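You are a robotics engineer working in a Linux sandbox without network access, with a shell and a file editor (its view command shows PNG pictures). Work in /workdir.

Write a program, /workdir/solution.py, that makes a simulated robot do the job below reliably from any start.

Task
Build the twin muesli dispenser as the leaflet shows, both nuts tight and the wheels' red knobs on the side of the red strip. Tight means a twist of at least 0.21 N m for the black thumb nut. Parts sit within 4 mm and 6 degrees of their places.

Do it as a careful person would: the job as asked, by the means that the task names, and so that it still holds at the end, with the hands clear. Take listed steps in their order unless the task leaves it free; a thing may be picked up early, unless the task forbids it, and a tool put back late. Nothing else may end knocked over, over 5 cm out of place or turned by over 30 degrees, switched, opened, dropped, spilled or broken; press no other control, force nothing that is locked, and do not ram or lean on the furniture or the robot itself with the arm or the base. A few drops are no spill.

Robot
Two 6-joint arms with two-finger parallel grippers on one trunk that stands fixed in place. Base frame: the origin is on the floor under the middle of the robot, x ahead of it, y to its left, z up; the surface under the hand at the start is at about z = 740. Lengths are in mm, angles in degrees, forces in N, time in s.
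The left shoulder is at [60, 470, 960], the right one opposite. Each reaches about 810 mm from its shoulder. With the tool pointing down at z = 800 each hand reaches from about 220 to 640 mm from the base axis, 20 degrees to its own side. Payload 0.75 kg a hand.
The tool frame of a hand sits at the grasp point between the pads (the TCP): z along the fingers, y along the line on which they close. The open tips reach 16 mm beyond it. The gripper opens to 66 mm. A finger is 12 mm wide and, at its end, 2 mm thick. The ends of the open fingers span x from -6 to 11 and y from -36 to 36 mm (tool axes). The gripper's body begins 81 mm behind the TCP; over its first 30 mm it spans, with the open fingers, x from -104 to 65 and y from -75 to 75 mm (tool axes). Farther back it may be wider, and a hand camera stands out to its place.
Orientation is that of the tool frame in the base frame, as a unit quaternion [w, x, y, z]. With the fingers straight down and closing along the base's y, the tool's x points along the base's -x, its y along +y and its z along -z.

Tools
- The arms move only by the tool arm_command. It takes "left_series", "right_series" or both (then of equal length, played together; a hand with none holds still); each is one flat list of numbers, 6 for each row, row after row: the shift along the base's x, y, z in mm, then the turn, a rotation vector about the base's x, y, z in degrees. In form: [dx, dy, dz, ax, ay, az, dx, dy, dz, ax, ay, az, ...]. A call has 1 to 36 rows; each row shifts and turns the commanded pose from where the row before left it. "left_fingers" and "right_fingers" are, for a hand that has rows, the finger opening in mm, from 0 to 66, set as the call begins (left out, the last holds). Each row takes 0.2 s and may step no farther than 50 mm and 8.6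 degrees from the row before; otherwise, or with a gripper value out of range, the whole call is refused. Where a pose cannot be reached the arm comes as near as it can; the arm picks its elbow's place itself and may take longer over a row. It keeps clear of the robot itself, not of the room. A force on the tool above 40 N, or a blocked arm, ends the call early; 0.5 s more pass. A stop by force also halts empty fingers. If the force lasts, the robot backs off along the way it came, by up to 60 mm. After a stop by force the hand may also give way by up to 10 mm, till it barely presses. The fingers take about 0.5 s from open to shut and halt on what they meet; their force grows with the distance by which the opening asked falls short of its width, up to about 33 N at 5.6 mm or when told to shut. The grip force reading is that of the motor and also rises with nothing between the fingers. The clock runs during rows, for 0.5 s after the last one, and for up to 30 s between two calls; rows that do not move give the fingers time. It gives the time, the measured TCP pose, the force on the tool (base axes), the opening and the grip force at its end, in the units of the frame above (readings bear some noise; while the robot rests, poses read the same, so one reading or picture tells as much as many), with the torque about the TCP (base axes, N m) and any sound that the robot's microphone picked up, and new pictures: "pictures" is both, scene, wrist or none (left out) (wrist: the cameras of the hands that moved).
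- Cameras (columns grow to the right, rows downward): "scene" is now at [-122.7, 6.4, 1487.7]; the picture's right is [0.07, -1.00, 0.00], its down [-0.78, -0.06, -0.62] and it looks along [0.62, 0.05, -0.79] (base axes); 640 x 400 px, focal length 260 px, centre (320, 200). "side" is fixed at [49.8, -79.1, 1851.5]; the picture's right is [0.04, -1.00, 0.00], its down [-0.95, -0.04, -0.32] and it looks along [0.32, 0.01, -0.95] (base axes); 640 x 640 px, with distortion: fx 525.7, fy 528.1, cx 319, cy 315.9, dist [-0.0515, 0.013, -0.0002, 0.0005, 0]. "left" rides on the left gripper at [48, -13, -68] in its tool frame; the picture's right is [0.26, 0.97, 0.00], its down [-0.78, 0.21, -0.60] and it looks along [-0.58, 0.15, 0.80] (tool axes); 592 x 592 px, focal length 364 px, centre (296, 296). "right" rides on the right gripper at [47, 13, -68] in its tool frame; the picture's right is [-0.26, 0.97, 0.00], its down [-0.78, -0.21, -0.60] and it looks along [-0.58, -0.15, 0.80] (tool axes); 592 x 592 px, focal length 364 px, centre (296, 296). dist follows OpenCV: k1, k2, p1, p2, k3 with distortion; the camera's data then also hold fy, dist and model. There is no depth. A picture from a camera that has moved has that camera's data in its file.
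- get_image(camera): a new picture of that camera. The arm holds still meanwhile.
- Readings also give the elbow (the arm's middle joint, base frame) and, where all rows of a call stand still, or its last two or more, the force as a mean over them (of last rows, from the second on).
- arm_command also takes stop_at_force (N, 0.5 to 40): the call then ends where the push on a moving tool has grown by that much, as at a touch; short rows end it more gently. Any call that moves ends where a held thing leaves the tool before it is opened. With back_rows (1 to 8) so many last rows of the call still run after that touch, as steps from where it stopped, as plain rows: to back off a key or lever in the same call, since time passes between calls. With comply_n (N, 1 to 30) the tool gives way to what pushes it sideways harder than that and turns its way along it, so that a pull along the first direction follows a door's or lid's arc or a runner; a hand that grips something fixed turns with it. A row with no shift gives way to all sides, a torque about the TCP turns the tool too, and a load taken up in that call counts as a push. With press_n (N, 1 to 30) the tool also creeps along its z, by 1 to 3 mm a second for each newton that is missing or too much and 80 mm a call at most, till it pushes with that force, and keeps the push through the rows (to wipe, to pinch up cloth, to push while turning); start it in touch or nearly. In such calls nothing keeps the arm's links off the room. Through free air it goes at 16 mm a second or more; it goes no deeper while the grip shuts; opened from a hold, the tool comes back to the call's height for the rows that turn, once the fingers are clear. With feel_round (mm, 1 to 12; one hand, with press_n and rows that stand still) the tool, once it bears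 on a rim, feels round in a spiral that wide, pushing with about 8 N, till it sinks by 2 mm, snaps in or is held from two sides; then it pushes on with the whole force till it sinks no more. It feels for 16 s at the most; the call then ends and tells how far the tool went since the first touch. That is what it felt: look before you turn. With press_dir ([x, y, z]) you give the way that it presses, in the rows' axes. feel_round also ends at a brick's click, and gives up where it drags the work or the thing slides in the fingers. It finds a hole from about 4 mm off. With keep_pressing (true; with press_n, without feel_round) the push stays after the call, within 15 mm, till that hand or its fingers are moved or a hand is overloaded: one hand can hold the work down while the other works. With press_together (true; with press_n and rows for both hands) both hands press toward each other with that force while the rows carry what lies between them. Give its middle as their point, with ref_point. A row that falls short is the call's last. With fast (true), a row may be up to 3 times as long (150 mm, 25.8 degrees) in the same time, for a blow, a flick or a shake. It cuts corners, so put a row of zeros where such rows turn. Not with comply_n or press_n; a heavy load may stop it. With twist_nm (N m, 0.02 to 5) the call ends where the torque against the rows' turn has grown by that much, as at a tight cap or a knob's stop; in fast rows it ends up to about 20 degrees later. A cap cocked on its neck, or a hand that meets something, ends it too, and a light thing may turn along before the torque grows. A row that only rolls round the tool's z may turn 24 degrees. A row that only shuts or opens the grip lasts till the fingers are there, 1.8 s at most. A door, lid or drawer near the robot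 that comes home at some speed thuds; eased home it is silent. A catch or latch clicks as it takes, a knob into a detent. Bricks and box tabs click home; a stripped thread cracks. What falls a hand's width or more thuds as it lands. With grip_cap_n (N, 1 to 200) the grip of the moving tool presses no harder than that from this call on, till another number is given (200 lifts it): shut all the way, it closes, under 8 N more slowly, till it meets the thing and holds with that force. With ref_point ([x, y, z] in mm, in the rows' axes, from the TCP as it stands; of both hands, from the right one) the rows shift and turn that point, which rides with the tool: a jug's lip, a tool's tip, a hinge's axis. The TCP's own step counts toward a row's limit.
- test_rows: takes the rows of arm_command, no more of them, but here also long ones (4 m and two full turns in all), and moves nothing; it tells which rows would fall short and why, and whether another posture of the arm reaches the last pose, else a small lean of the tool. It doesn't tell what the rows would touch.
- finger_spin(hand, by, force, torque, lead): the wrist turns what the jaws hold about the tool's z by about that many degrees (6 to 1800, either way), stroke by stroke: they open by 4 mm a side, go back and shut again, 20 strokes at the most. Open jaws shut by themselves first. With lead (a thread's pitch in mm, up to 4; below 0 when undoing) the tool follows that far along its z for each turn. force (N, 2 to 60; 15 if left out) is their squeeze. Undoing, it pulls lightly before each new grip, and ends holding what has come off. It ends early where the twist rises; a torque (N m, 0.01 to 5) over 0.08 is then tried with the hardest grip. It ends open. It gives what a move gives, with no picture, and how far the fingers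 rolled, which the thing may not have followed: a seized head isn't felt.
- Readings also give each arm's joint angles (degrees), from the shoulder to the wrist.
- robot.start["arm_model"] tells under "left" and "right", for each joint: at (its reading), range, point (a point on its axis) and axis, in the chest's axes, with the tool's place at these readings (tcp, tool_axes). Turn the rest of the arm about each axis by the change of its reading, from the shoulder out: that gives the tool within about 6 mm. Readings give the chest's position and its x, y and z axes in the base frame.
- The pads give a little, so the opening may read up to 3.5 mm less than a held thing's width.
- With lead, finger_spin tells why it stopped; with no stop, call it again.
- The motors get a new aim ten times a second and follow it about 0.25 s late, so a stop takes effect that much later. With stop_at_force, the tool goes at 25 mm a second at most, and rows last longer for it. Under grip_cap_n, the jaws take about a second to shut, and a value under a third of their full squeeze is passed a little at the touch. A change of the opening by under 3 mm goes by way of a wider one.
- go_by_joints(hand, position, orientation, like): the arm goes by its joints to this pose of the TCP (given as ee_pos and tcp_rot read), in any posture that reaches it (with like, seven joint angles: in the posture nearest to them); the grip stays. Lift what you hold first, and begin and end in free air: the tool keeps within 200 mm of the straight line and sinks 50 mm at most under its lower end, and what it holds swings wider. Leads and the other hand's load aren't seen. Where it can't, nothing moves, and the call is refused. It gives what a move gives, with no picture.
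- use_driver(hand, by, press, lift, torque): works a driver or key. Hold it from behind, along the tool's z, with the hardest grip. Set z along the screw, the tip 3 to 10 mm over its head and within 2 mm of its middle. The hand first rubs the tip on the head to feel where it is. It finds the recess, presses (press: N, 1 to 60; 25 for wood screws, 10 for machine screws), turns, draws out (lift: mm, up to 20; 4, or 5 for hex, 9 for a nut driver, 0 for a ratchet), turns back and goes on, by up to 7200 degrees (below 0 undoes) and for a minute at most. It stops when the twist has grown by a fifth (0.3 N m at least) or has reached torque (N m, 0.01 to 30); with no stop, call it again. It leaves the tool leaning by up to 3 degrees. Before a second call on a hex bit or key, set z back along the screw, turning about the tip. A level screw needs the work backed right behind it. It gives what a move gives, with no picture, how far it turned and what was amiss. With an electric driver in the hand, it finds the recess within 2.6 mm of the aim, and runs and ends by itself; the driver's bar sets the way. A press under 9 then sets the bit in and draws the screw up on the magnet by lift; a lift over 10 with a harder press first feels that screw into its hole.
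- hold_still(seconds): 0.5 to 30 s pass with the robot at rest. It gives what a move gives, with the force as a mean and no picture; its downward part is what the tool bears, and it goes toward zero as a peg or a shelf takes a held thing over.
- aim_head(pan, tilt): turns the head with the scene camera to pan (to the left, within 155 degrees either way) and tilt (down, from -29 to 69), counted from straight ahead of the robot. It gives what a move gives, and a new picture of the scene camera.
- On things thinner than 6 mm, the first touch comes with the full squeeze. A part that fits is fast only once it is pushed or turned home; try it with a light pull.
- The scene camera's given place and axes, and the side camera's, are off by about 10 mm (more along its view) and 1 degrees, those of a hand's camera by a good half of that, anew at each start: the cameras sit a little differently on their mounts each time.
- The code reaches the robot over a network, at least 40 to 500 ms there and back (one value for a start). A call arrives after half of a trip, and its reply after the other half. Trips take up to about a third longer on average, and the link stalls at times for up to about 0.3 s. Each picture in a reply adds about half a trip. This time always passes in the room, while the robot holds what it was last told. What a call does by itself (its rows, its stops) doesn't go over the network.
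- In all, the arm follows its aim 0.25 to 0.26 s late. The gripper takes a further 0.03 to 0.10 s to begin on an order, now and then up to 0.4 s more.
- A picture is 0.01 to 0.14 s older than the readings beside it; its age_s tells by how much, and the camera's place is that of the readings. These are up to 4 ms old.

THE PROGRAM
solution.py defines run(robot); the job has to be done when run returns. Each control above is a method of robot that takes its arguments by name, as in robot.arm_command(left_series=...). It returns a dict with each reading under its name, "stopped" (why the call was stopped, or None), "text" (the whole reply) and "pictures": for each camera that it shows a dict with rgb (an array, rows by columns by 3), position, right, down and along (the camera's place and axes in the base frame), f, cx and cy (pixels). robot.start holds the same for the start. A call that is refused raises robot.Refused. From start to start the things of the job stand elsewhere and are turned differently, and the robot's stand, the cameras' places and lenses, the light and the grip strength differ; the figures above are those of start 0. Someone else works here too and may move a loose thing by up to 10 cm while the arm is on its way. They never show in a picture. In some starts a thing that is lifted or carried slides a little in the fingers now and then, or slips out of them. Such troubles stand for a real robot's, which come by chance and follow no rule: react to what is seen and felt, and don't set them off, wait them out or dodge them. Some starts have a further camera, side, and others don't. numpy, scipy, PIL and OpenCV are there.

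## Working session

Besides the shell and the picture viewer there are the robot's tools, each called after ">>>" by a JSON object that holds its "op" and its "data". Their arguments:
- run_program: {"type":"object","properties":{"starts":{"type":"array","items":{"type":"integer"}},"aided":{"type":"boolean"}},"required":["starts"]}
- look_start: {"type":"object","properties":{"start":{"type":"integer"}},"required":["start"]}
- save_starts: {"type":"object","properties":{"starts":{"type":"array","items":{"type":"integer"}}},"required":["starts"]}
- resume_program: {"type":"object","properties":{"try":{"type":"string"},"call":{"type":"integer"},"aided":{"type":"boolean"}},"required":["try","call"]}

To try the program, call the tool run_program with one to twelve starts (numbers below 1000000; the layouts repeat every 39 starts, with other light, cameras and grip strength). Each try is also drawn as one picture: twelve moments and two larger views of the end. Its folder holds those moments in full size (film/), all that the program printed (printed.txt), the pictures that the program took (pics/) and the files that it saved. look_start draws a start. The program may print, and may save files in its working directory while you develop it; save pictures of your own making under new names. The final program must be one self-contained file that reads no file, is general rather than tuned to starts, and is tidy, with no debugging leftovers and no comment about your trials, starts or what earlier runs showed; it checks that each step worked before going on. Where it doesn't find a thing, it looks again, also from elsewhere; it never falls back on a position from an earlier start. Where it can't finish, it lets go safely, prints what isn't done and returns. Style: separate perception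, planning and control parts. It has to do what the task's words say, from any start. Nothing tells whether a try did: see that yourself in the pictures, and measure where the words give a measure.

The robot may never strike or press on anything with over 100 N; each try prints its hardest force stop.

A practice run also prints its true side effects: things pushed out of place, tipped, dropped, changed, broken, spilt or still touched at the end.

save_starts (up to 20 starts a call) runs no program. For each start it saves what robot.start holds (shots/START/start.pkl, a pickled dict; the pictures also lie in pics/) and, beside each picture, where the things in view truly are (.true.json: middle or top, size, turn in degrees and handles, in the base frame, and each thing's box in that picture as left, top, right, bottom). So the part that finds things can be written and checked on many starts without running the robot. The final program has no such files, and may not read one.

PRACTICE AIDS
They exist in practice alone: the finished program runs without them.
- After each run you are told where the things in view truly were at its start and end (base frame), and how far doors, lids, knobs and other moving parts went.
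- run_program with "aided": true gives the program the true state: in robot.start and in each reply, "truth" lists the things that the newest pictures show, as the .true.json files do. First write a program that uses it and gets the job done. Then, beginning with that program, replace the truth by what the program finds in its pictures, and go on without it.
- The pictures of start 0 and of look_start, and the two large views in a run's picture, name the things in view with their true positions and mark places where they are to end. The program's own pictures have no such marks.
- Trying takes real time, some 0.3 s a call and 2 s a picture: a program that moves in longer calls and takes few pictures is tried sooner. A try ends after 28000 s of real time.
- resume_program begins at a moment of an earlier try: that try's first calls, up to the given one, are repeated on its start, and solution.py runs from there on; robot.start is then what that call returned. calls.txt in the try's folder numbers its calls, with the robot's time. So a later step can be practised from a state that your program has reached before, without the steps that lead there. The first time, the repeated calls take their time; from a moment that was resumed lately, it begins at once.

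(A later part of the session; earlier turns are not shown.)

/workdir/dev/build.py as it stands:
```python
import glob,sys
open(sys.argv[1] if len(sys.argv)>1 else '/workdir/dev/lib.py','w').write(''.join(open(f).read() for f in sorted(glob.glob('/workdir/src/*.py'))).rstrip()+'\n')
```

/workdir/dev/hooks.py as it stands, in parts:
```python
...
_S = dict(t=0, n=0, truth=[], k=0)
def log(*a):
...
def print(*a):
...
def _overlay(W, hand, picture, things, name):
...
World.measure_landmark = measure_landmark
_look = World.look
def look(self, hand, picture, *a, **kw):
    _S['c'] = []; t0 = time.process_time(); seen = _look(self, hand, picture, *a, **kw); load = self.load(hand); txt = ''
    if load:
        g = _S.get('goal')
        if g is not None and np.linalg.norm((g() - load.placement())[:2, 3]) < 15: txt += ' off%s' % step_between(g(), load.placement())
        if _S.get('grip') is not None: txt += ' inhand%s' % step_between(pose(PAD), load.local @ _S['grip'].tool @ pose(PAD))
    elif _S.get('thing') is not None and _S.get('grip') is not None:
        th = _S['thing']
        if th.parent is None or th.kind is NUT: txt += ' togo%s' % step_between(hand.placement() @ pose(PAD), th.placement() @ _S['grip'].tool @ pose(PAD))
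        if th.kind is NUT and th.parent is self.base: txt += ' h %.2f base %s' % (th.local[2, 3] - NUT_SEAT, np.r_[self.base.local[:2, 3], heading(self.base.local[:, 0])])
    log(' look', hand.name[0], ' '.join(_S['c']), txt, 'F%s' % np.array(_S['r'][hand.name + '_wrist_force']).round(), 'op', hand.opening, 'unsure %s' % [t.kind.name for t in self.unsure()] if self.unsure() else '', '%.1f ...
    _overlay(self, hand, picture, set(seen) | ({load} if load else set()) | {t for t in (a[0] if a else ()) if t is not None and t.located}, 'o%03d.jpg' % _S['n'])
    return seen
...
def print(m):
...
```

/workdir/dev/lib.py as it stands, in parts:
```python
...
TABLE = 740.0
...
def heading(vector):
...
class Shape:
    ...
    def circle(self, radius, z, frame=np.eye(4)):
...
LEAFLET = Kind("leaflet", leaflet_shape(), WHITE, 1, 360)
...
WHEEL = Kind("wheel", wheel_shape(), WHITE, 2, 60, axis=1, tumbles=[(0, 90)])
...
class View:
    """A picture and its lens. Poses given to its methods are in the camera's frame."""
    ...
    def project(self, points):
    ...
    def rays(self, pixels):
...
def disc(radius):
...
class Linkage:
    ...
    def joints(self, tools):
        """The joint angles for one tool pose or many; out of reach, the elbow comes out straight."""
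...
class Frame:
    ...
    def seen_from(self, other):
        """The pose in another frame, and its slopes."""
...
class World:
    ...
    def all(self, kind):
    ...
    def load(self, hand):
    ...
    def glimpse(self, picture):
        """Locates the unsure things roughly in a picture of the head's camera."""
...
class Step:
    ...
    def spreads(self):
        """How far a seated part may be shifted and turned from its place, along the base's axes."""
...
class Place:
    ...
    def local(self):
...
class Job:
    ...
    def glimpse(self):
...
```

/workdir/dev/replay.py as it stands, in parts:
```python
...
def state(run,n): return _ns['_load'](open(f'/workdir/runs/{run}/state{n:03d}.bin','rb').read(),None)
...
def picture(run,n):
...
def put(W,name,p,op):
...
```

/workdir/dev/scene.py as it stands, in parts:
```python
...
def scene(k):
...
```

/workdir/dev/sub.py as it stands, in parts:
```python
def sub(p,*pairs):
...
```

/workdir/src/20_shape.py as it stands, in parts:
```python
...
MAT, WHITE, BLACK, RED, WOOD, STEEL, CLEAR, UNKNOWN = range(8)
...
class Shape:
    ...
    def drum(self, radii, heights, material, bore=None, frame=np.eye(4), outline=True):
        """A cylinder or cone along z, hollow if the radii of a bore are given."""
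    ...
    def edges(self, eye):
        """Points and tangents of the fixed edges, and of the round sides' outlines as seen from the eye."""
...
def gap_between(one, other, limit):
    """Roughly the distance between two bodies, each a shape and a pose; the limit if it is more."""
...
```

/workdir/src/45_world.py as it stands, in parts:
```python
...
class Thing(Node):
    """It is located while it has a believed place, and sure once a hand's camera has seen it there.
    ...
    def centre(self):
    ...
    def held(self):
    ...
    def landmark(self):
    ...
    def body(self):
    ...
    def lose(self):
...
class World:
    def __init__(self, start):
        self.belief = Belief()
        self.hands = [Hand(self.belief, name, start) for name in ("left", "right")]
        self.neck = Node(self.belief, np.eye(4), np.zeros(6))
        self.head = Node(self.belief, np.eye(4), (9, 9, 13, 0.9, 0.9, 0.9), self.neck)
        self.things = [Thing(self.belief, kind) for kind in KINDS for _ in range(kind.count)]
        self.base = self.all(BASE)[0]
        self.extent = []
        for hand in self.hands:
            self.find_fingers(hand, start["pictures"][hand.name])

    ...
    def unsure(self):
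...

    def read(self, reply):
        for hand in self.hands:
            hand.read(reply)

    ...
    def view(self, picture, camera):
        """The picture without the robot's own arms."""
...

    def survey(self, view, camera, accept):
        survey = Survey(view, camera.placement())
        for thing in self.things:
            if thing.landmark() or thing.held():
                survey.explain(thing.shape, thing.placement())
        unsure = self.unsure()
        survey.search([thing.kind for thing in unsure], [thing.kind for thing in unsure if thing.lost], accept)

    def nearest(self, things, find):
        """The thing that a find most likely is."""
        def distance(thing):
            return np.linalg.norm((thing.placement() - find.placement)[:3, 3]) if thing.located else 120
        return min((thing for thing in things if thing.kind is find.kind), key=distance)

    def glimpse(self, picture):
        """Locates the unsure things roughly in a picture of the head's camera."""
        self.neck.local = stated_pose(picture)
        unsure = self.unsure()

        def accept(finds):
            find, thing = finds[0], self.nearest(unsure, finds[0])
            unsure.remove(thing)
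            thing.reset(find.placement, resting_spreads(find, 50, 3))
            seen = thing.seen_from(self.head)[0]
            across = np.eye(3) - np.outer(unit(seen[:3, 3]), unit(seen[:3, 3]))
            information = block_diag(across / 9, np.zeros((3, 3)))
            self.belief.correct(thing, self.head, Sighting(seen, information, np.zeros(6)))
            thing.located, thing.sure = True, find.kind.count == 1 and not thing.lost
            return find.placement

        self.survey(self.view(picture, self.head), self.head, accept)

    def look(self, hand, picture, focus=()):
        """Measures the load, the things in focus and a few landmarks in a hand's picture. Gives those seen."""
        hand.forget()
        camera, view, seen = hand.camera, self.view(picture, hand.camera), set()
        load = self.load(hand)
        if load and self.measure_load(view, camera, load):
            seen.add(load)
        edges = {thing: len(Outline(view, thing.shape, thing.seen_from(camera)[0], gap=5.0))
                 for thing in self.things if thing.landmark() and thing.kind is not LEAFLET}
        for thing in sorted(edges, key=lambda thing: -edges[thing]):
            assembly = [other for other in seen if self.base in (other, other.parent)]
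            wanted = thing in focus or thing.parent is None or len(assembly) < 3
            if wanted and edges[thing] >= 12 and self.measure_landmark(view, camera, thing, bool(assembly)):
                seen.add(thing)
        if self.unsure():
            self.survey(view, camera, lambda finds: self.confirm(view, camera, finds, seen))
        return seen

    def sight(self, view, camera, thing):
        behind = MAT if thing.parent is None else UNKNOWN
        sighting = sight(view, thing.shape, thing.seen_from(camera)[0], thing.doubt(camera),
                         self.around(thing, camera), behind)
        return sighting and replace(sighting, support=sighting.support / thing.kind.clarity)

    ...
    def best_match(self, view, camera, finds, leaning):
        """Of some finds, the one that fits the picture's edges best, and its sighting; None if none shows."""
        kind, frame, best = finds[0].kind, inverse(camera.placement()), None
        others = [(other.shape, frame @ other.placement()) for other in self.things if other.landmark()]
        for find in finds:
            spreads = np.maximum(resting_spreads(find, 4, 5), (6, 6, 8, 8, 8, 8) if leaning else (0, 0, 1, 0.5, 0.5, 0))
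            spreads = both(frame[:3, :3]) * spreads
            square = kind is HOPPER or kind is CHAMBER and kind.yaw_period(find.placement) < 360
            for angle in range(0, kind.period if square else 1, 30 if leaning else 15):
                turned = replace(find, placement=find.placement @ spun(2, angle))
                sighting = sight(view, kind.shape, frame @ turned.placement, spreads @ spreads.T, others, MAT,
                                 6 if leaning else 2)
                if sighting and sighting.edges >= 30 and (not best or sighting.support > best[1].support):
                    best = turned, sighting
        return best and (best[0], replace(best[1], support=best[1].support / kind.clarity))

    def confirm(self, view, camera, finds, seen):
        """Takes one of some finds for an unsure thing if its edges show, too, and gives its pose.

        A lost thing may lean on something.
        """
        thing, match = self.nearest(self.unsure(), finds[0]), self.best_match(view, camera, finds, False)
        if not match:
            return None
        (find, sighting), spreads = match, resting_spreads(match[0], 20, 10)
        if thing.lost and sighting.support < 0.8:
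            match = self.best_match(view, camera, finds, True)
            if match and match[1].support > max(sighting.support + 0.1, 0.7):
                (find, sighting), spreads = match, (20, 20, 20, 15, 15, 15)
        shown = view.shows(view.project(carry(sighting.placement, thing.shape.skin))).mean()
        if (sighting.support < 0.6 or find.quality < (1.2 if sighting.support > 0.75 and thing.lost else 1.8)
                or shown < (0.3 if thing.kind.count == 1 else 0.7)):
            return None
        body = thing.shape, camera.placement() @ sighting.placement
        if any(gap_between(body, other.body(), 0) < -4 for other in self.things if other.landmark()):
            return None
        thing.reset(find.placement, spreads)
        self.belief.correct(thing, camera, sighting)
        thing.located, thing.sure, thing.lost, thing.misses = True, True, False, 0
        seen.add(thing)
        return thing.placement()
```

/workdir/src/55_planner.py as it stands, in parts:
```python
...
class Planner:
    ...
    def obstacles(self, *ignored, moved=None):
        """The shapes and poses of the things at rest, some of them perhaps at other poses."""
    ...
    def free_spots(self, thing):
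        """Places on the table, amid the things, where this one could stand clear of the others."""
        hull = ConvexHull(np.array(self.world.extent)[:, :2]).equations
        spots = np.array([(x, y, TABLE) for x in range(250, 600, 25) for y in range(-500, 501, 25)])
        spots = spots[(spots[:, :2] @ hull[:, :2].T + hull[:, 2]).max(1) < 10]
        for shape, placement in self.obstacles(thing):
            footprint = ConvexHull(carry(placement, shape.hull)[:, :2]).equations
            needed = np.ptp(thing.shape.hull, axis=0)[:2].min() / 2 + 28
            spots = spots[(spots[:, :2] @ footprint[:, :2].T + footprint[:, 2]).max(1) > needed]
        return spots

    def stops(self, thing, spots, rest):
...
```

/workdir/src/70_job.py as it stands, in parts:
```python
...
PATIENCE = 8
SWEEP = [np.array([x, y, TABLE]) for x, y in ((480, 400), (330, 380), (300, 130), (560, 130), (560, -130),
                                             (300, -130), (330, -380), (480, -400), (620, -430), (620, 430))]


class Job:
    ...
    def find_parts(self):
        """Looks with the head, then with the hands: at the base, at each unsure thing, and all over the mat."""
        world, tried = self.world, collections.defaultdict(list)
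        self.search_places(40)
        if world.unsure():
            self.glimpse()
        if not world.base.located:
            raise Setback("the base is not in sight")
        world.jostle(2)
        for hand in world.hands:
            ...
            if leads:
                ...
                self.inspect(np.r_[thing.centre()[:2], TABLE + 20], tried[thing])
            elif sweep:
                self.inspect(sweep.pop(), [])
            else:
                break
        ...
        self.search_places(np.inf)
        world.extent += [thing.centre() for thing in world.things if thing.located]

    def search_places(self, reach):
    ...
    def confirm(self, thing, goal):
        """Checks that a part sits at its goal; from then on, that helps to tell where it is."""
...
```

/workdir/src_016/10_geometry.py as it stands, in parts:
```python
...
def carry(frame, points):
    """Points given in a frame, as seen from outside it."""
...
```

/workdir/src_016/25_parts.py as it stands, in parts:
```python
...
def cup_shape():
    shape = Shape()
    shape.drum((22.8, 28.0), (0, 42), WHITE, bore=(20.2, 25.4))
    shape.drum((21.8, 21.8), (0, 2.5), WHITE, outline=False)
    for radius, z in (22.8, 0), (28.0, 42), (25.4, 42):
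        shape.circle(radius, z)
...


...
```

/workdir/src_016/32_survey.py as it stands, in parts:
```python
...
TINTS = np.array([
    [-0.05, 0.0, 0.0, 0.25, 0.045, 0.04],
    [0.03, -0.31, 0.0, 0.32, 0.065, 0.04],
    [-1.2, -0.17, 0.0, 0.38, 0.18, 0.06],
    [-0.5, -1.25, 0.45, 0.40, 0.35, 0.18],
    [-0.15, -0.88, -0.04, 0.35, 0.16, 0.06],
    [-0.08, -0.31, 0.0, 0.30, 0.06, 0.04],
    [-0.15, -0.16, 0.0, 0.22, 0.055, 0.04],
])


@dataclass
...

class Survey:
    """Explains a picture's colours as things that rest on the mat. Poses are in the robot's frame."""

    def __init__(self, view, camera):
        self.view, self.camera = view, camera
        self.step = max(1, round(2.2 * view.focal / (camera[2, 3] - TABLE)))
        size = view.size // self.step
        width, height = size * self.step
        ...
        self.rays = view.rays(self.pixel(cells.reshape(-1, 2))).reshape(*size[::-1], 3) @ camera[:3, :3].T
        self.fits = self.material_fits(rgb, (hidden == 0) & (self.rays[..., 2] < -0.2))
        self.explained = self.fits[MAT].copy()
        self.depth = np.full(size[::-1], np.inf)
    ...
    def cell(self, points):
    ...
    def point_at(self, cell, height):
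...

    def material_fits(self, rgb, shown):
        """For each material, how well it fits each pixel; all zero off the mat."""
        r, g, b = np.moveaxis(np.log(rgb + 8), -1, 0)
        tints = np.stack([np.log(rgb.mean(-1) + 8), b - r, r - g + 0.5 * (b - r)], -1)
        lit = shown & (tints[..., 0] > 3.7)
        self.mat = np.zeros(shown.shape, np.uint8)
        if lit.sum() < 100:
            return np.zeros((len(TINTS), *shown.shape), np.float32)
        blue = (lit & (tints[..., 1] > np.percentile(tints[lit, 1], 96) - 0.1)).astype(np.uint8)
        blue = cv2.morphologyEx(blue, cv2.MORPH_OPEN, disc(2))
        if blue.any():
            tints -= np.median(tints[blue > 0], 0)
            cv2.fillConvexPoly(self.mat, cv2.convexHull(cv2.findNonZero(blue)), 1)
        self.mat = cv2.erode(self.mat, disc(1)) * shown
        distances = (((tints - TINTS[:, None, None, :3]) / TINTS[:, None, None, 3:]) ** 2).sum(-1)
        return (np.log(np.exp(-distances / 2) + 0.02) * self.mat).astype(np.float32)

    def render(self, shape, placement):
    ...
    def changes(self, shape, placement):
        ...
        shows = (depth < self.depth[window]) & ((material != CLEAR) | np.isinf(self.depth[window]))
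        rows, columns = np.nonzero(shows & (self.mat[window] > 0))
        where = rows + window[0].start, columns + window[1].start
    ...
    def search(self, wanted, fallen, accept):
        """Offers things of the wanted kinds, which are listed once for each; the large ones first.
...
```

View /workdir/tmp/m.png

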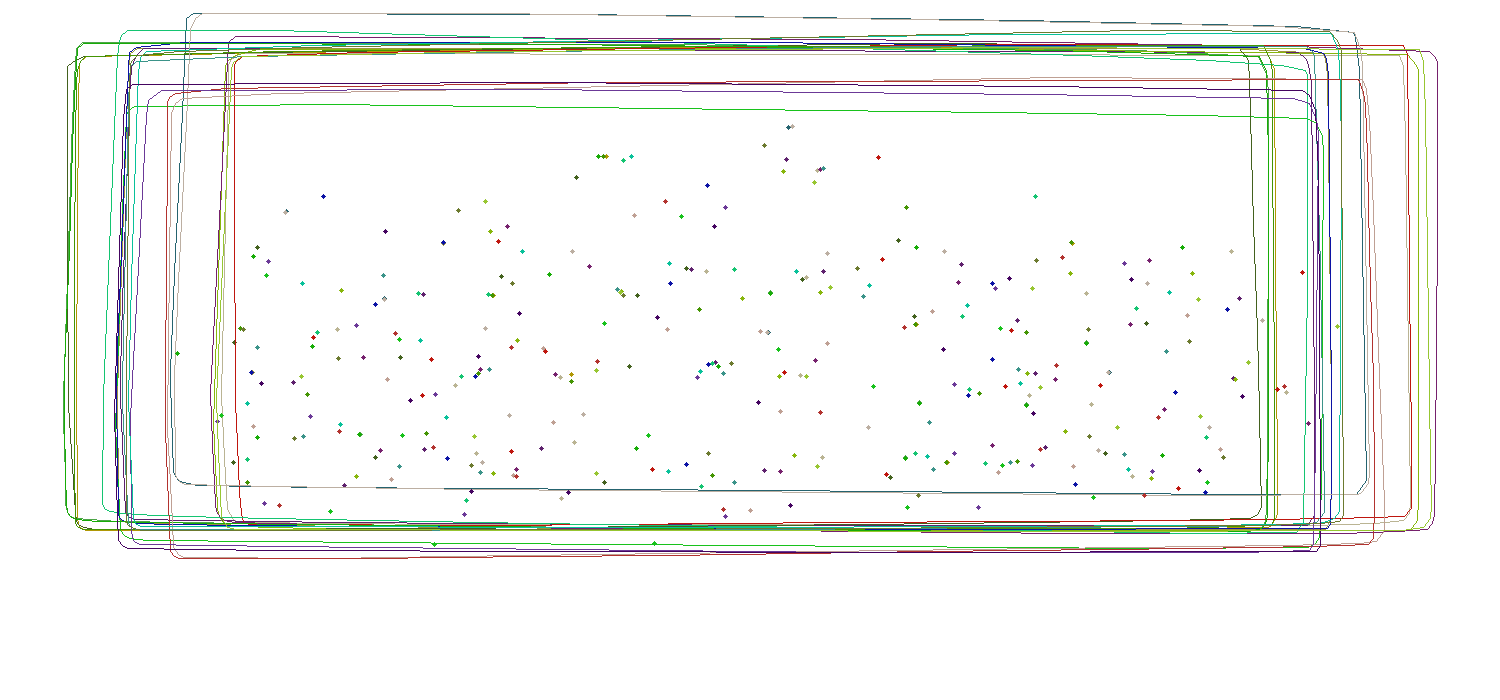

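```bash
cd /workdir; cp -r src src_017; cd dev; cat sub.py; cat > ../tmp/e1.py <<'E'
from sub import sub
sub('src/25_parts.py','''    shape.drum((22.8, 28.0), (0, 42), WHITE, bore=(20.2, 25.4))
    shape.drum((21.8, 21.8), (0, 2.5), WHITE, outline=False)
    for radius, z in (22.8, 0), (28.0, 42), (25.4, 42):''','''    shape.drum((23.3, 27.8), (2.5, 42), WHITE, bore=(20.7, 25.2))
    shape.drum((21.8, 21.8), (0, 2.5), WHITE, outline=False)
    for radius, z in (23.3, 2.5), (27.8, 42), (25.2, 42):''')
sub('src/32_survey.py','''class Survey:
    """Explains a picture's colours as things that rest on the mat. Poses are in the robot's frame."""

    def __init__(self, view, camera):
''','''def tints_of(rgb):
    r, g, b = np.moveaxis(np.log(rgb + 8.0), -1, 0)
    return np.stack([np.log(rgb.mean(-1) + 8.0), b - r, r - g + 0.5 * (b - r)], -1)


class Survey:
    """Explains a picture's colours as things that rest on the mat, or within some mm of it.

    Poses are in the robot's frame.
    """

    def __init__(self, view, camera, margin=0.0):
''','''        self.step = max(1, round(2.2 * view.focal / (camera[2, 3] - TABLE)))
''','''        self.step = max(1, round(CELL * view.focal / (camera[2, 3] - TABLE)))
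''','''        self.fits = self.material_fits(rgb, (hidden == 0) & (self.rays[..., 2] < -0.2))
''','''        shown = (hidden == 0) & (self.rays[..., 2] < -0.2)
        self.mat, mat_tint = self.find_mat(rgb, shown)
        self.region = shown & (cv2.distanceTransform(1 - self.mat, cv2.DIST_L2, 3) <= margin / CELL)
        self.fits = self.material_fits(rgb, mat_tint)
''','''    def material_fits(self, rgb, shown):
        """For each material, how well it fits each pixel; all zero off the mat."""
        r, g, b = np.moveaxis(np.log(rgb + 8), -1, 0)
        tints = np.stack([np.log(rgb.mean(-1) + 8), b - r, r - g + 0.5 * (b - r)], -1)
        lit = shown & (tints[..., 0] > 3.7)
        self.mat = np.zeros(shown.shape, np.uint8)
        if lit.sum() < 100:
            return np.zeros((len(TINTS), *shown.shape), np.float32)
        blue = (lit & (tints[..., 1] > np.percentile(tints[lit, 1], 96) - 0.1)).astype(np.uint8)
        blue = cv2.morphologyEx(blue, cv2.MORPH_OPEN, disc(2))
        if blue.any():
            tints -= np.median(tints[blue > 0], 0)
            cv2.fillConvexPoly(self.mat, cv2.convexHull(cv2.findNonZero(blue)), 1)
        self.mat = cv2.erode(self.mat, disc(1)) * shown
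        distances = (((tints - TINTS[:, None, None, :3]) / TINTS[:, None, None, 3:]) ** 2).sum(-1)
        return (np.log(np.exp(-distances / 2) + 0.02) * self.mat).astype(np.float32)
''','''    @staticmethod
    def find_mat(rgb, shown):
        """The cells that the blue mat spans, and its tint."""
        tints, mat = tints_of(rgb), np.zeros(shown.shape, np.uint8)
        blue = shown & (tints[..., 0] > 3.7)
        if blue.any():
            blue &= tints[..., 1] > np.percentile(tints[blue, 1], 96) - 0.1
        blue = cv2.morphologyEx(blue.astype(np.uint8), cv2.MORPH_OPEN, disc(2))
        if not blue.any():
            return mat, np.zeros(3)
        cv2.fillConvexPoly(mat, cv2.convexHull(cv2.findNonZero(blue)), 1)
        return cv2.erode(mat, disc(1)), np.median(tints[blue > 0], 0)

    def mat_corners(self):
        return np.array([self.point_at(cell, TABLE) for cell in cv2.convexHull(cv2.findNonZero(self.mat))[:, 0]])

    def material_fits(self, rgb, mat_tint):
        """For each material, how well it fits each cell. Off the mat, the prevailing colour stands in for it."""
        tints, prevailing = tints_of(rgb), tints_of(cv2.medianBlur(rgb.astype(np.uint8), 61))
        deviations = tints - mat_tint - TINTS[:, None, None, :3]
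        deviations[MAT] = np.where(self.mat[..., None], deviations[MAT], tints - prevailing)
        distances = ((deviations / TINTS[:, None, None, 3:]) ** 2).sum(-1)
        return (np.log(np.exp(-distances / 2) + 0.02) * self.region).astype(np.float32)
''','''(self.mat[window] > 0))''','''self.region[window])''','''    [-0.15, -0.16, 0.0, 0.22, 0.055, 0.04],
])
''','''    [-0.15, -0.16, 0.0, 0.22, 0.055, 0.04],
])
CELL = 2.2
''')
sub('src/45_world.py','''        self.extent = []
''','''        self.mat = None
''','''    def read(self, reply):
''','''    def inset(self, points):
        """How far some points lie inside the mat's edges."""
        return -outside(self.mat, points)

    def ground(self, placement):
        return MAT if self.inset(placement[:3, 3]) > 20 else UNKNOWN

    def read(self, reply):
''','''    def survey(self, view, camera, accept):
        survey = Survey(view, camera.placement())
        for thing in self.things:''','''    def search(self, survey, accept):
        for thing in self.things:''','''        unsure = self.unsure()

        def accept(finds):
            find, thing = finds[0], self.nearest(unsure, finds[0])
''','''        unsure, survey = self.unsure(), Survey(self.view(picture, self.head), self.head.placement())

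        def accept(finds):
            find, thing = finds[0], self.nearest(unsure, finds[0])
            if thing.lost and self.clashes(thing.shape, find.placement, 15):
                return None
''','''        self.survey(self.view(picture, self.head), self.head, accept)
''','''        if survey.mat.any():
            self.mat = survey.mat_corners()
            self.search(survey, accept)
''','''            self.survey(view, camera, lambda finds: self.confirm(view, camera, finds, seen))
''','''            survey = Survey(view, camera.placement(), 200 * any(thing.lost for thing in self.things))
            self.search(survey, lambda finds: self.confirm(view, camera, finds, seen))
''','''        behind = MAT if thing.parent is None else UNKNOWN
''','''        behind = self.ground(thing.placement()) if thing.parent is None else UNKNOWN
''','''spreads @ spreads.T, others, MAT,
                                 6 if leaning else 2)''','''spreads @ spreads.T, others,
                                 self.ground(find.placement), 6 if leaning else 2)''','''        body = thing.shape, camera.placement() @ sighting.placement
        if any(gap_between(body, other.body(), 0) < -4 for other in self.things if other.landmark()):
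            return None
''','''        if self.clashes(thing.shape, camera.placement() @ sighting.placement, 4):
            return None
''','''    def nearest(self, things, find):
''','''    def clashes(self, shape, placement, depth):
        """Whether a thing in this pose would reach deeper than this into a landmark."""
        return any(gap_between((shape, placement), other.body(), 0) < -depth
                   for other in self.things if other.landmark())

    def nearest(self, things, find):
''')
sub('src/55_planner.py','''        """Places on the table, amid the things, where this one could stand clear of the others."""
        hull = ConvexHull(np.array(self.world.extent)[:, :2]).equations
        spots = np.array([(x, y, TABLE) for x in range(250, 600, 25) for y in range(-500, 501, 25)])
        spots = spots[(spots[:, :2] @ hull[:, :2].T + hull[:, 2]).max(1) < 10]
        for shape, placement in self.obstacles(thing):
            footprint = ConvexHull(carry(placement, shape.hull)[:, :2]).equations
            needed = np.ptp(thing.shape.hull, axis=0)[:2].min() / 2 + 28
            spots = spots[(spots[:, :2] @ footprint[:, :2].T + footprint[:, 2]).max(1) > needed]
        return spots
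''','''        """Places well inside the mat where this thing could stand clear of the others."""
        spots = np.array([(x, y, TABLE) for x in range(250, 600, 25) for y in range(-500, 501, 25)])
        spots, needed = spots[self.world.inset(spots) > 70], np.ptp(thing.shape.hull, axis=0)[:2].min() / 2 + 28
        for shape, placement in self.obstacles(thing):
            spots = spots[outside(carry(placement, shape.hull), spots) > needed]
        return spots
''')
sub('src/70_job.py','''SWEEP = [np.array([x, y, TABLE]) for x, y in ((480, 400), (330, 380), (300, 130), (560, 130), (560, -130),
                                             (300, -130), (330, -380), (480, -400), (620, -430), (620, 430))]
''','''SWEEP = [np.array([x, y, TABLE]) for x in (330, 490, 650) for y in range(-600, 601, 240)]
''','''            elif sweep:
''','''            elif sweep:
                sweep.sort(key=lambda spot: -np.linalg.norm(spot - missing[0].centre()))
''','''        world.extent += [thing.centre() for thing in world.things if thing.located]
''','')
E
PYTHONPATH=.:$PYTHONPATH python ../tmp/e1.py; sed -n 120,154p ../src/20_shape.py; cat ../src/10_geometry.py | sed -n 1,98p | grep -n "def \|\"\"\"" ; grep -n extent *.py
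```

```text
def sub(p,*pairs):
    p='/workdir/'+p; s=open(p).read()
    for a,b in zip(pairs[::2],pairs[1::2]):
        assert s.count(a)==1,(p,a,s.count(a)); s=s.replace(a,b)
    open(p,'w').write(s)
        if len(near) == 0:
            return depth, material
        gaps = (margin - self.planes[:, 3] - self.planes[:, :3] @ eye).astype(np.float32)[:, None]
        slopes = (self.planes[:, :3] @ rays[near].T).astype(np.float32)
        slopes[np.abs(slopes) < 1e-7] = 1e-7
        crossing = gaps / slopes
        enter = np.maximum.reduceat(np.where(slopes < 0, crossing, 0), self.first_plane)
        leave = np.minimum.reduceat(np.where(slopes > 0, crossing, np.inf), self.first_plane)
        enter[enter >= leave] = np.inf
        clear = (self.materials == CLEAR)[:, None]
        if not tinted:
            enter[clear[:, 0]] = np.inf
        first = (enter + 1e4 * clear).argmin(0)
        depth[near] = enter[first, np.arange(len(near))]
        material[near] = np.where(np.isfinite(depth[near]), self.materials[first], UNKNOWN)
        return depth, material

    def clearance(self, points):
        """A lower bound of each point's distance from the solids; below zero inside them."""
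        heights = self.planes[:, :3] @ points.T + self.planes[:, 3:]
        return np.maximum.reduceat(heights, self.first_plane).min(0)


def gap_between(one, other, limit):
    """Roughly the distance between two bodies, each a shape and a pose; the limit if it is more."""
    apart = np.linalg.norm(carry(one[1], one[0].middle) - carry(other[1], other[0].middle))
    if apart < one[0].radius + other[0].radius + limit:
        for (shape, placement), (solid, frame) in (one, other), (other, one):
            points = carry(inverse(frame) @ placement, shape.skin)
            points = points[np.all((points > solid.low - limit) & (points < solid.high + limit), 1)]
            if len(points):
                limit = min(limit, solid.clearance(points).min())
    return limit


5:def turn(vector):
6:    """The rotation matrix of a rotation vector."""
10:def turn_vector(matrix):
14:def about(axis, angle):
15:    """The rotation about axis 0, 1 or 2."""
23:def pose(position=(0, 0, 0), rotation=None):
31:def inverse(frame):
35:def carry(frame, points):
36:    """Points given in a frame, as seen from outside it."""
40:def nudged(frame, step):
41:    """The frame shifted by step[:3] and turned about its own origin by step[3:]."""
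45:def step_between(start, end):
49:def subdivided(frames, shift, angle):
50:    """The frames after the first, with more in between so that no step shifts or turns farther than this."""
59:def lever(offset):
60:    """The matrix that takes a frame's small step to the step of a point at this offset from its origin."""
66:def both(rotation):
67:    """The matrix that turns both halves of a step."""
71:def shifted(frame, shift):
75:def spun(axis, angle):
79:def unit(vectors):
84:def pointing(start, end):
85:    """A frame at the start whose z axis points to the end."""
90:def heading(vector):
94:def lean(frame):
95:    """The angle between the frame's z axis and the vertical."""
lib.py:1254:        self.extent = []
lib.py:1762:        hull = ConvexHull(np.array(self.world.extent)[:, :2]).equations
lib.py:2492:        world.extent += [thing.centre() for thing in world.things if thing.located]
scene.py:10:    W.extent=[t.centre() for t in W.things]
```

```bash
cd /workdir/dev; export OMP_NUM_THREADS=1; cat > ../tmp/e2.py <<'E'
from sub import sub
sub('src/10_geometry.py','''def lean(frame):''','''def outside(corners, points):
    """Seen from above, roughly how far some points lie outside the hull of the corners."""
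    sides = ConvexHull(corners[:, :2]).equations
    return (points[..., :2] @ sides[:, :2].T + sides[:, 2]).max(-1)


def lean(frame):''')
sub('dev/scene.py','W.extent=[t.centre() for t in W.things]','W.mat=np.array([(x,y,740.) for x in (245,935) for y in (-590,600)])')
E
PYTHONPATH=.:$PYTHONPATH python ../tmp/e2.py; python build.py; cat > ../tmp/g17.py <<'E'
from replay import *
run='017_start17'
J=state(run,409); W=J.world
fs=sorted(glob.glob(f'/workdir/runs/{run}/pics/*scene.png')); f=fs[3]; print(fs)
p=json.load(open(f[:-3]+'json')); p['rgb']=cv2.imread(f)[...,::-1].copy()
W.glimpse(p); print([(t.kind.name,t.centre()) for t in W.unsure()], W.all(LEAFLET)[0].placement())
v=View(p); im=cv2.resize(p['rgb'][...,::-1],None,fx=3,fy=3,interpolation=cv2.INTER_CUBIC)
for t in W.all(LEAFLET)+W.unsure():
    for q in v.project(carry(t.seen_from(W.head)[0],t.shape.points)): cv2.circle(im,tuple(np.rint(q*3+1).astype(int)),1,(0,255,0),-1)
cv2.imwrite('../tmp/m.png',im[200:900,400:1600])
E
PYTHONPATH=.:$PYTHONPATH python ../tmp/g17.py
```

```text
['/workdir/runs/017_start17/pics/000_scene.png', '/workdir/runs/017_start17/pics/006_scene.png', '/workdir/runs/017_start17/pics/067_scene.png', '/workdir/runs/017_start17/pics/405_scene.png', '/workdir/runs/017_start17/pics/437_scene.png', '/workdir/runs/017_start17/pics/460_scene.png', '/workdir/runs/017_start17/pics/483_scene.png', '/workdir/runs/017_start17/pics/506_scene.png', '/workdir/runs/017_start17/pics/529_scene.png', '/workdir/runs/017_start17/pics/553_scene.png']
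[('wheel', array([586.43, 398.07, 758.69]))] [[  0.98   0.19   0.   700.92]
 [ -0.19   0.98   0.   167.09]
 [  0.     0.     1.   741.5 ]
 [  0.     0.     0.     1.  ]]
```

View /workdir/tmp/m.png

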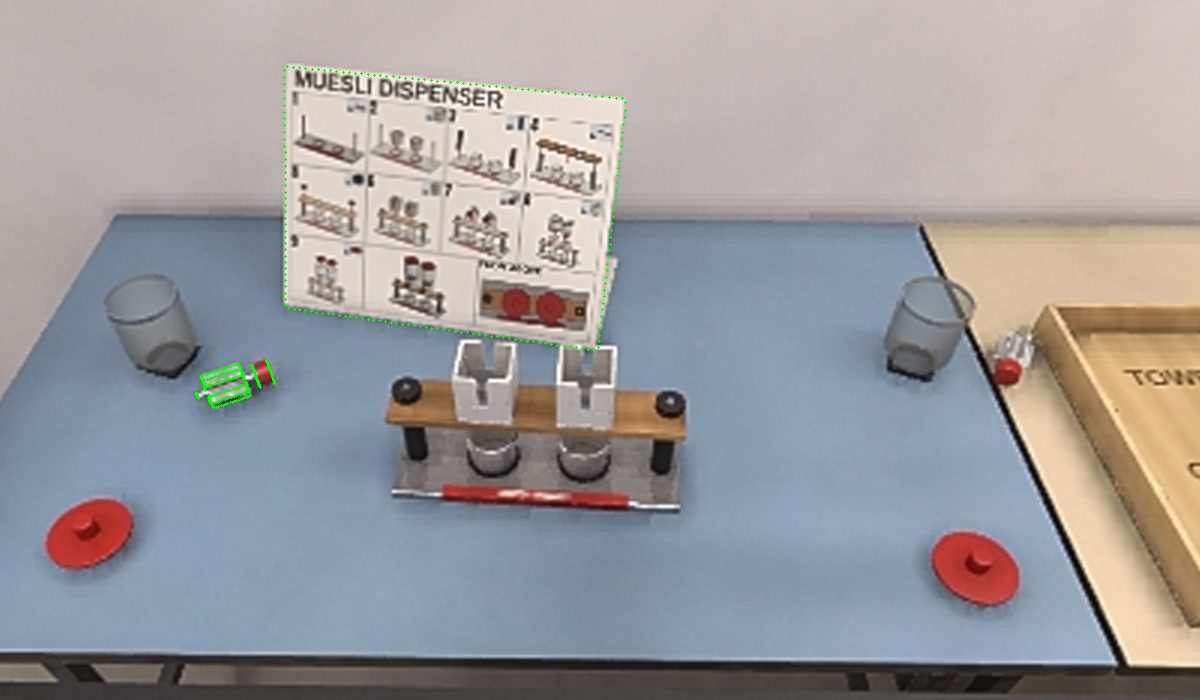

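```bash
cd /workdir/dev; export OMP_NUM_THREADS=1; cat > ../tmp/e3.py <<'E'
from sub import sub
sub('src/45_world.py','''            if thing.lost and self.clashes(thing.shape, find.placement, 15):
                return None
''','''            if self.under_leaflet(find):
                return None
''','''        if self.clashes(thing.shape, camera.placement() @ sighting.placement, 4):
            return None
''','''        body, others = (thing.shape, camera.placement() @ sighting.placement), filter(Thing.landmark, self.things)
        if self.under_leaflet(find) or any(gap_between(body, other.body(), 0) < -4 for other in others):
            return None
''','''    def clashes(self, shape, placement, depth):
        """Whether a thing in this pose would reach deeper than this into a landmark."""
        return any(gap_between((shape, placement), other.body(), 0) < -depth
                   for other in self.things if other.landmark())
''','''    def under_leaflet(self, find):
        """Whether a find is just the leaflet's stand."""
        leaflet, middle = self.all(LEAFLET)[0], carry(find.placement, find.kind.shape.middle)
        return leaflet.located and outside(carry(leaflet.placement(), leaflet.shape.hull), middle) < 3
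''')
E
PYTHONPATH=.:$PYTHONPATH python ../tmp/e3.py; python build.py; cat > ../tmp/g17.py <<'E'
from replay import *
import time
run='017_start17'
for st,looks in ((409,(412,414,416,418,419,420,421,422,424,425,426,427)),(45,(50,52,54,56,57,58,59,60,62,63,64,65))):
  for n in looks:
    J=state(run,st); W=J.world; W.mat=np.array([(x,y,740.) for x in (241,939) for y in (-518,686)])
    name,p,op=picture(run,n); h=put(W,name,p,op); t0=time.time()
    for t in W.all(WHEEL):
        if t.held(): t.lose()
    un=W.unsure(); seen=W.look(h,p)
    print(n,name,[(t.kind.name,t.centre().round(),round(heading(t.placement()[:,1])),round(lean(t.placement()))) for t in un if t.sure],'%.1fs'%(time.time()-t0),flush=True)
E
PYTHONPATH=.:$PYTHONPATH python ../tmp/g17.py
```

```text
412 left [('wheel', array([ 642., -561.,  759.]), -48, 0)] 1.9s
414 right [] 2.9s
416 left [] 8.8s
418 right [('wheel', array([ 648., -551.,  759.]), -29, 0)] 2.3s
419 right [] 2.9s
420 right [] 6.6s
421 right [] 7.4s
422 right [] 3.7s
424 left [] 2.0s
425 left [] 1.6s
426 left [] 3.5s
427 left [] 3.7s
50 left [] 1.1s
52 right [] 3.5s
54 left [] 10.1s
56 right [('wheel', array([ 648., -553.,  759.]), -29, 0)] 2.7s
57 right [] 5.0s
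58 right [] 8.7s
59 right [] 9.2s
60 right [] 4.6s
62 left [] 1.9s
63 left [] 2.1s
64 left [] 3.2s
65 left [] 3.4s
```

```bash
cd /workdir/dev; export OMP_NUM_THREADS=1; grep -n "limit" hooks.py | cut -c1-200; grep -n "mat\b\|extent\|glimpse" t_mock.py | cut -c1-200; (PYTHONPATH=.:$PYTHONPATH timeout 280 python t_mock.py 11 14 21 > ../tmp/m1.txt 2>&1 &  PYTHONPATH=.:$PYTHONPATH timeout 280 python t_mock.py drop=chamber:1 17 2 > ../tmp/m2.txt 2>&1; wait); tail -n 8 ../tmp/m1.txt ../tmp/m2.txt | cut -c1-250
```

```text
19:            if _S['t'] > _S['limit']: raise Overtime()
133:_S['limit'] = 2100
45:    def glimpse(self,picture):
57:    World.glimpse=glimpse
==> ../tmp/m1.txt <==
                          ~~~~~~~~~~~~~~~~^^^^^^^
  File "/workdir/dev/lib.py", line 1294, in inset
    return -outside(self.mat, points)
            ~~~~~~~^^^^^^^^^^^^^^^^^^
  File "/workdir/dev/lib.py", line 119, in outside
    sides = ConvexHull(corners[:, :2]).equations
                       ~~~~~~~^^^^^^^
TypeError: 'NoneType' object is not subscriptable

==> ../tmp/m2.txt <==
                          ~~~~~~~~~~~~~~~~^^^^^^^
  File "/workdir/dev/lib.py", line 1294, in inset
    return -outside(self.mat, points)
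            ~~~~~~~^^^^^^^^^^^^^^^^^^
  File "/workdir/dev/lib.py", line 119, in outside
    sides = ConvexHull(corners[:, :2]).equations
                       ~~~~~~~^^^^^^^
TypeError: 'NoneType' object is not subscriptable
```

```bash
cd /workdir/dev; export OMP_NUM_THREADS=1; sed -i 's/^    def glimpse(self,picture):/    def glimpse(self,picture):\n        self.mat=np.array([(x,y,740.) for x in (245,935) for y in (-590,600)])/' t_mock.py; sed -i "s/_S\['limit'\] = 2100/_S['limit'] = 2600/" hooks.py; (PYTHONPATH=.:$PYTHONPATH timeout 400 python t_mock.py 11 14 21 > ../tmp/m1.txt 2>&1 &  PYTHONPATH=.:$PYTHONPATH timeout 400 python t_mock.py drop=chamber:1 17 2 > ../tmp/m2.txt 2>&1; wait); tail -n 8 ../tmp/m1.txt ../tmp/m2.txt | cut -c1-250; cat mk.sh; sed -n 120,160p hooks.py | cut -c1-200
```

```text
==> ../tmp/m1.txt <==
11 calls 579 sim 1148 cpu 46 s24/88 s0/288 
     The dispenser is built.
14 calls 512 sim 1063 cpu 46 Rnut s0/288 s0/288 
     The dispenser is built.
21 calls 516 sim 1067 cpu 59 Rwhe s0/288 s0/288 
     The dispenser is built.

==> ../tmp/m2.txt <==
17 calls 602 sim 1266 cpu 115 Rnut Rwhe Rwhe s0/288 s0/288 
     Setback: the left arm was stopped (the held thing left the tool). Rcha 
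     The dispenser is built.
 2 calls 547 sim 1161 cpu 63 s0/288 s0/288 
     Setback: the left arm was stopped (the held thing left the tool). Rcha 
     The dispenser is built.
#!/bin/bash
# builds solution.py with development hooks (extra files given as arguments are appended)
cd /workdir && python dev/build.py && cat dev/lib.py dev/hooks.py "$@" > solution.py && python -c "import solution"
    q = self.hand.joints
    if _S.get('yaws') and self.twist() > 0.1: kw['picture'] = True
    r = _screw(self, axis, tool, angle, **kw)
    yaw = [t['yaw'] for t in _S['truth'] if 'nut' in t['name'] and np.linalg.norm(np.array(t['centre']) - axis[:3, 3]) < 50] if kw.get('picture') else ''
    log('  SCREW %.0f -> roll %.1f twist %.2f' % (angle, self.hand.joints[5] - q[5], self.twist()), 'op', self.hand.opening, yaw)
    return r
Arm.screw = screw
_print = print
def print(m):
    if m.startswith('Not done'): m = m[:60] + '...'
    if _S.get('last') != m: _print(m[:110])
    _S['last'] = m
class Overtime(BaseException): pass
_S['limit'] = 2600
def _dumping(name):
    f = getattr(Job, name)
    def g(self, *a):
        log('STATE', name, *map(str, a)); _dump(self); return f(self, *a)
    setattr(Job, name, g)
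for _n in 'install', 'fasten', 'clear_hands': _dumping(_n)
_prep = Planner.preparation
def preparation(self, agenda, settled):
    t0 = time.process_time(); r = _prep(self, agenda, settled)
    log('PREPARE', r[0] and (r[0].kind.name, r[0].centre(), r[1].local[:3, 3]), '%.0fs' % (time.process_time() - t0)); return r
Planner.preparation = preparation
_learn = Servo.learn
_SERVO = []
def learn(self, errors, ways):
    _SERVO.append((_S['n'], self.linkage.senses[0], errors, ways, self.learned.copy())); return _learn(self, errors, ways)
Servo.learn = learn
_run = run
def run(robot):
    global _F
    _F = open('log.txt', 'w'); t0 = time.time()
    try: _run(Proxy(robot))
    except (Exception, Overtime) as e:
        log('EXC', traceback.format_exc()); builtins.print('EXC', repr(e))
    pickle.dump(_SERVO, open('servo.pkl', 'wb')); pickle.dump(_TRUTH, open('truth.pkl', 'wb'))
    builtins.print('calls', _S['n'], 'sim %.0f real %.0f cpu %.0f' % (_S['t'], time.time() - t0, time.process_time()))
```

```bash
cd /workdir/dev; python - <<'E'
from sub import sub
sub('dev/hooks.py','''    _overlay(self, hand, picture, set(seen)''','''    _LOOKS.append((_S['n'], hand.name, hand.opening, hand.camera.local.copy(), hand.joints.copy(), [(t.kind.name, t.seen_from(hand.camera)[0], t.held(), t in seen, t.parent is not None) for t in self.things if t.located]))
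    _overlay(self, hand, picture, set(seen)''','''_look = World.look
''','''_look = World.look; _LOOKS = []
''',"pickle.dump(_SERVO, open('servo.pkl', 'wb'));","pickle.dump(_LOOKS, open('looks.pkl', 'wb')); pickle.dump(_SERVO, open('servo.pkl', 'wb'));")
E
./mk.sh
```

```text
(no output)
```

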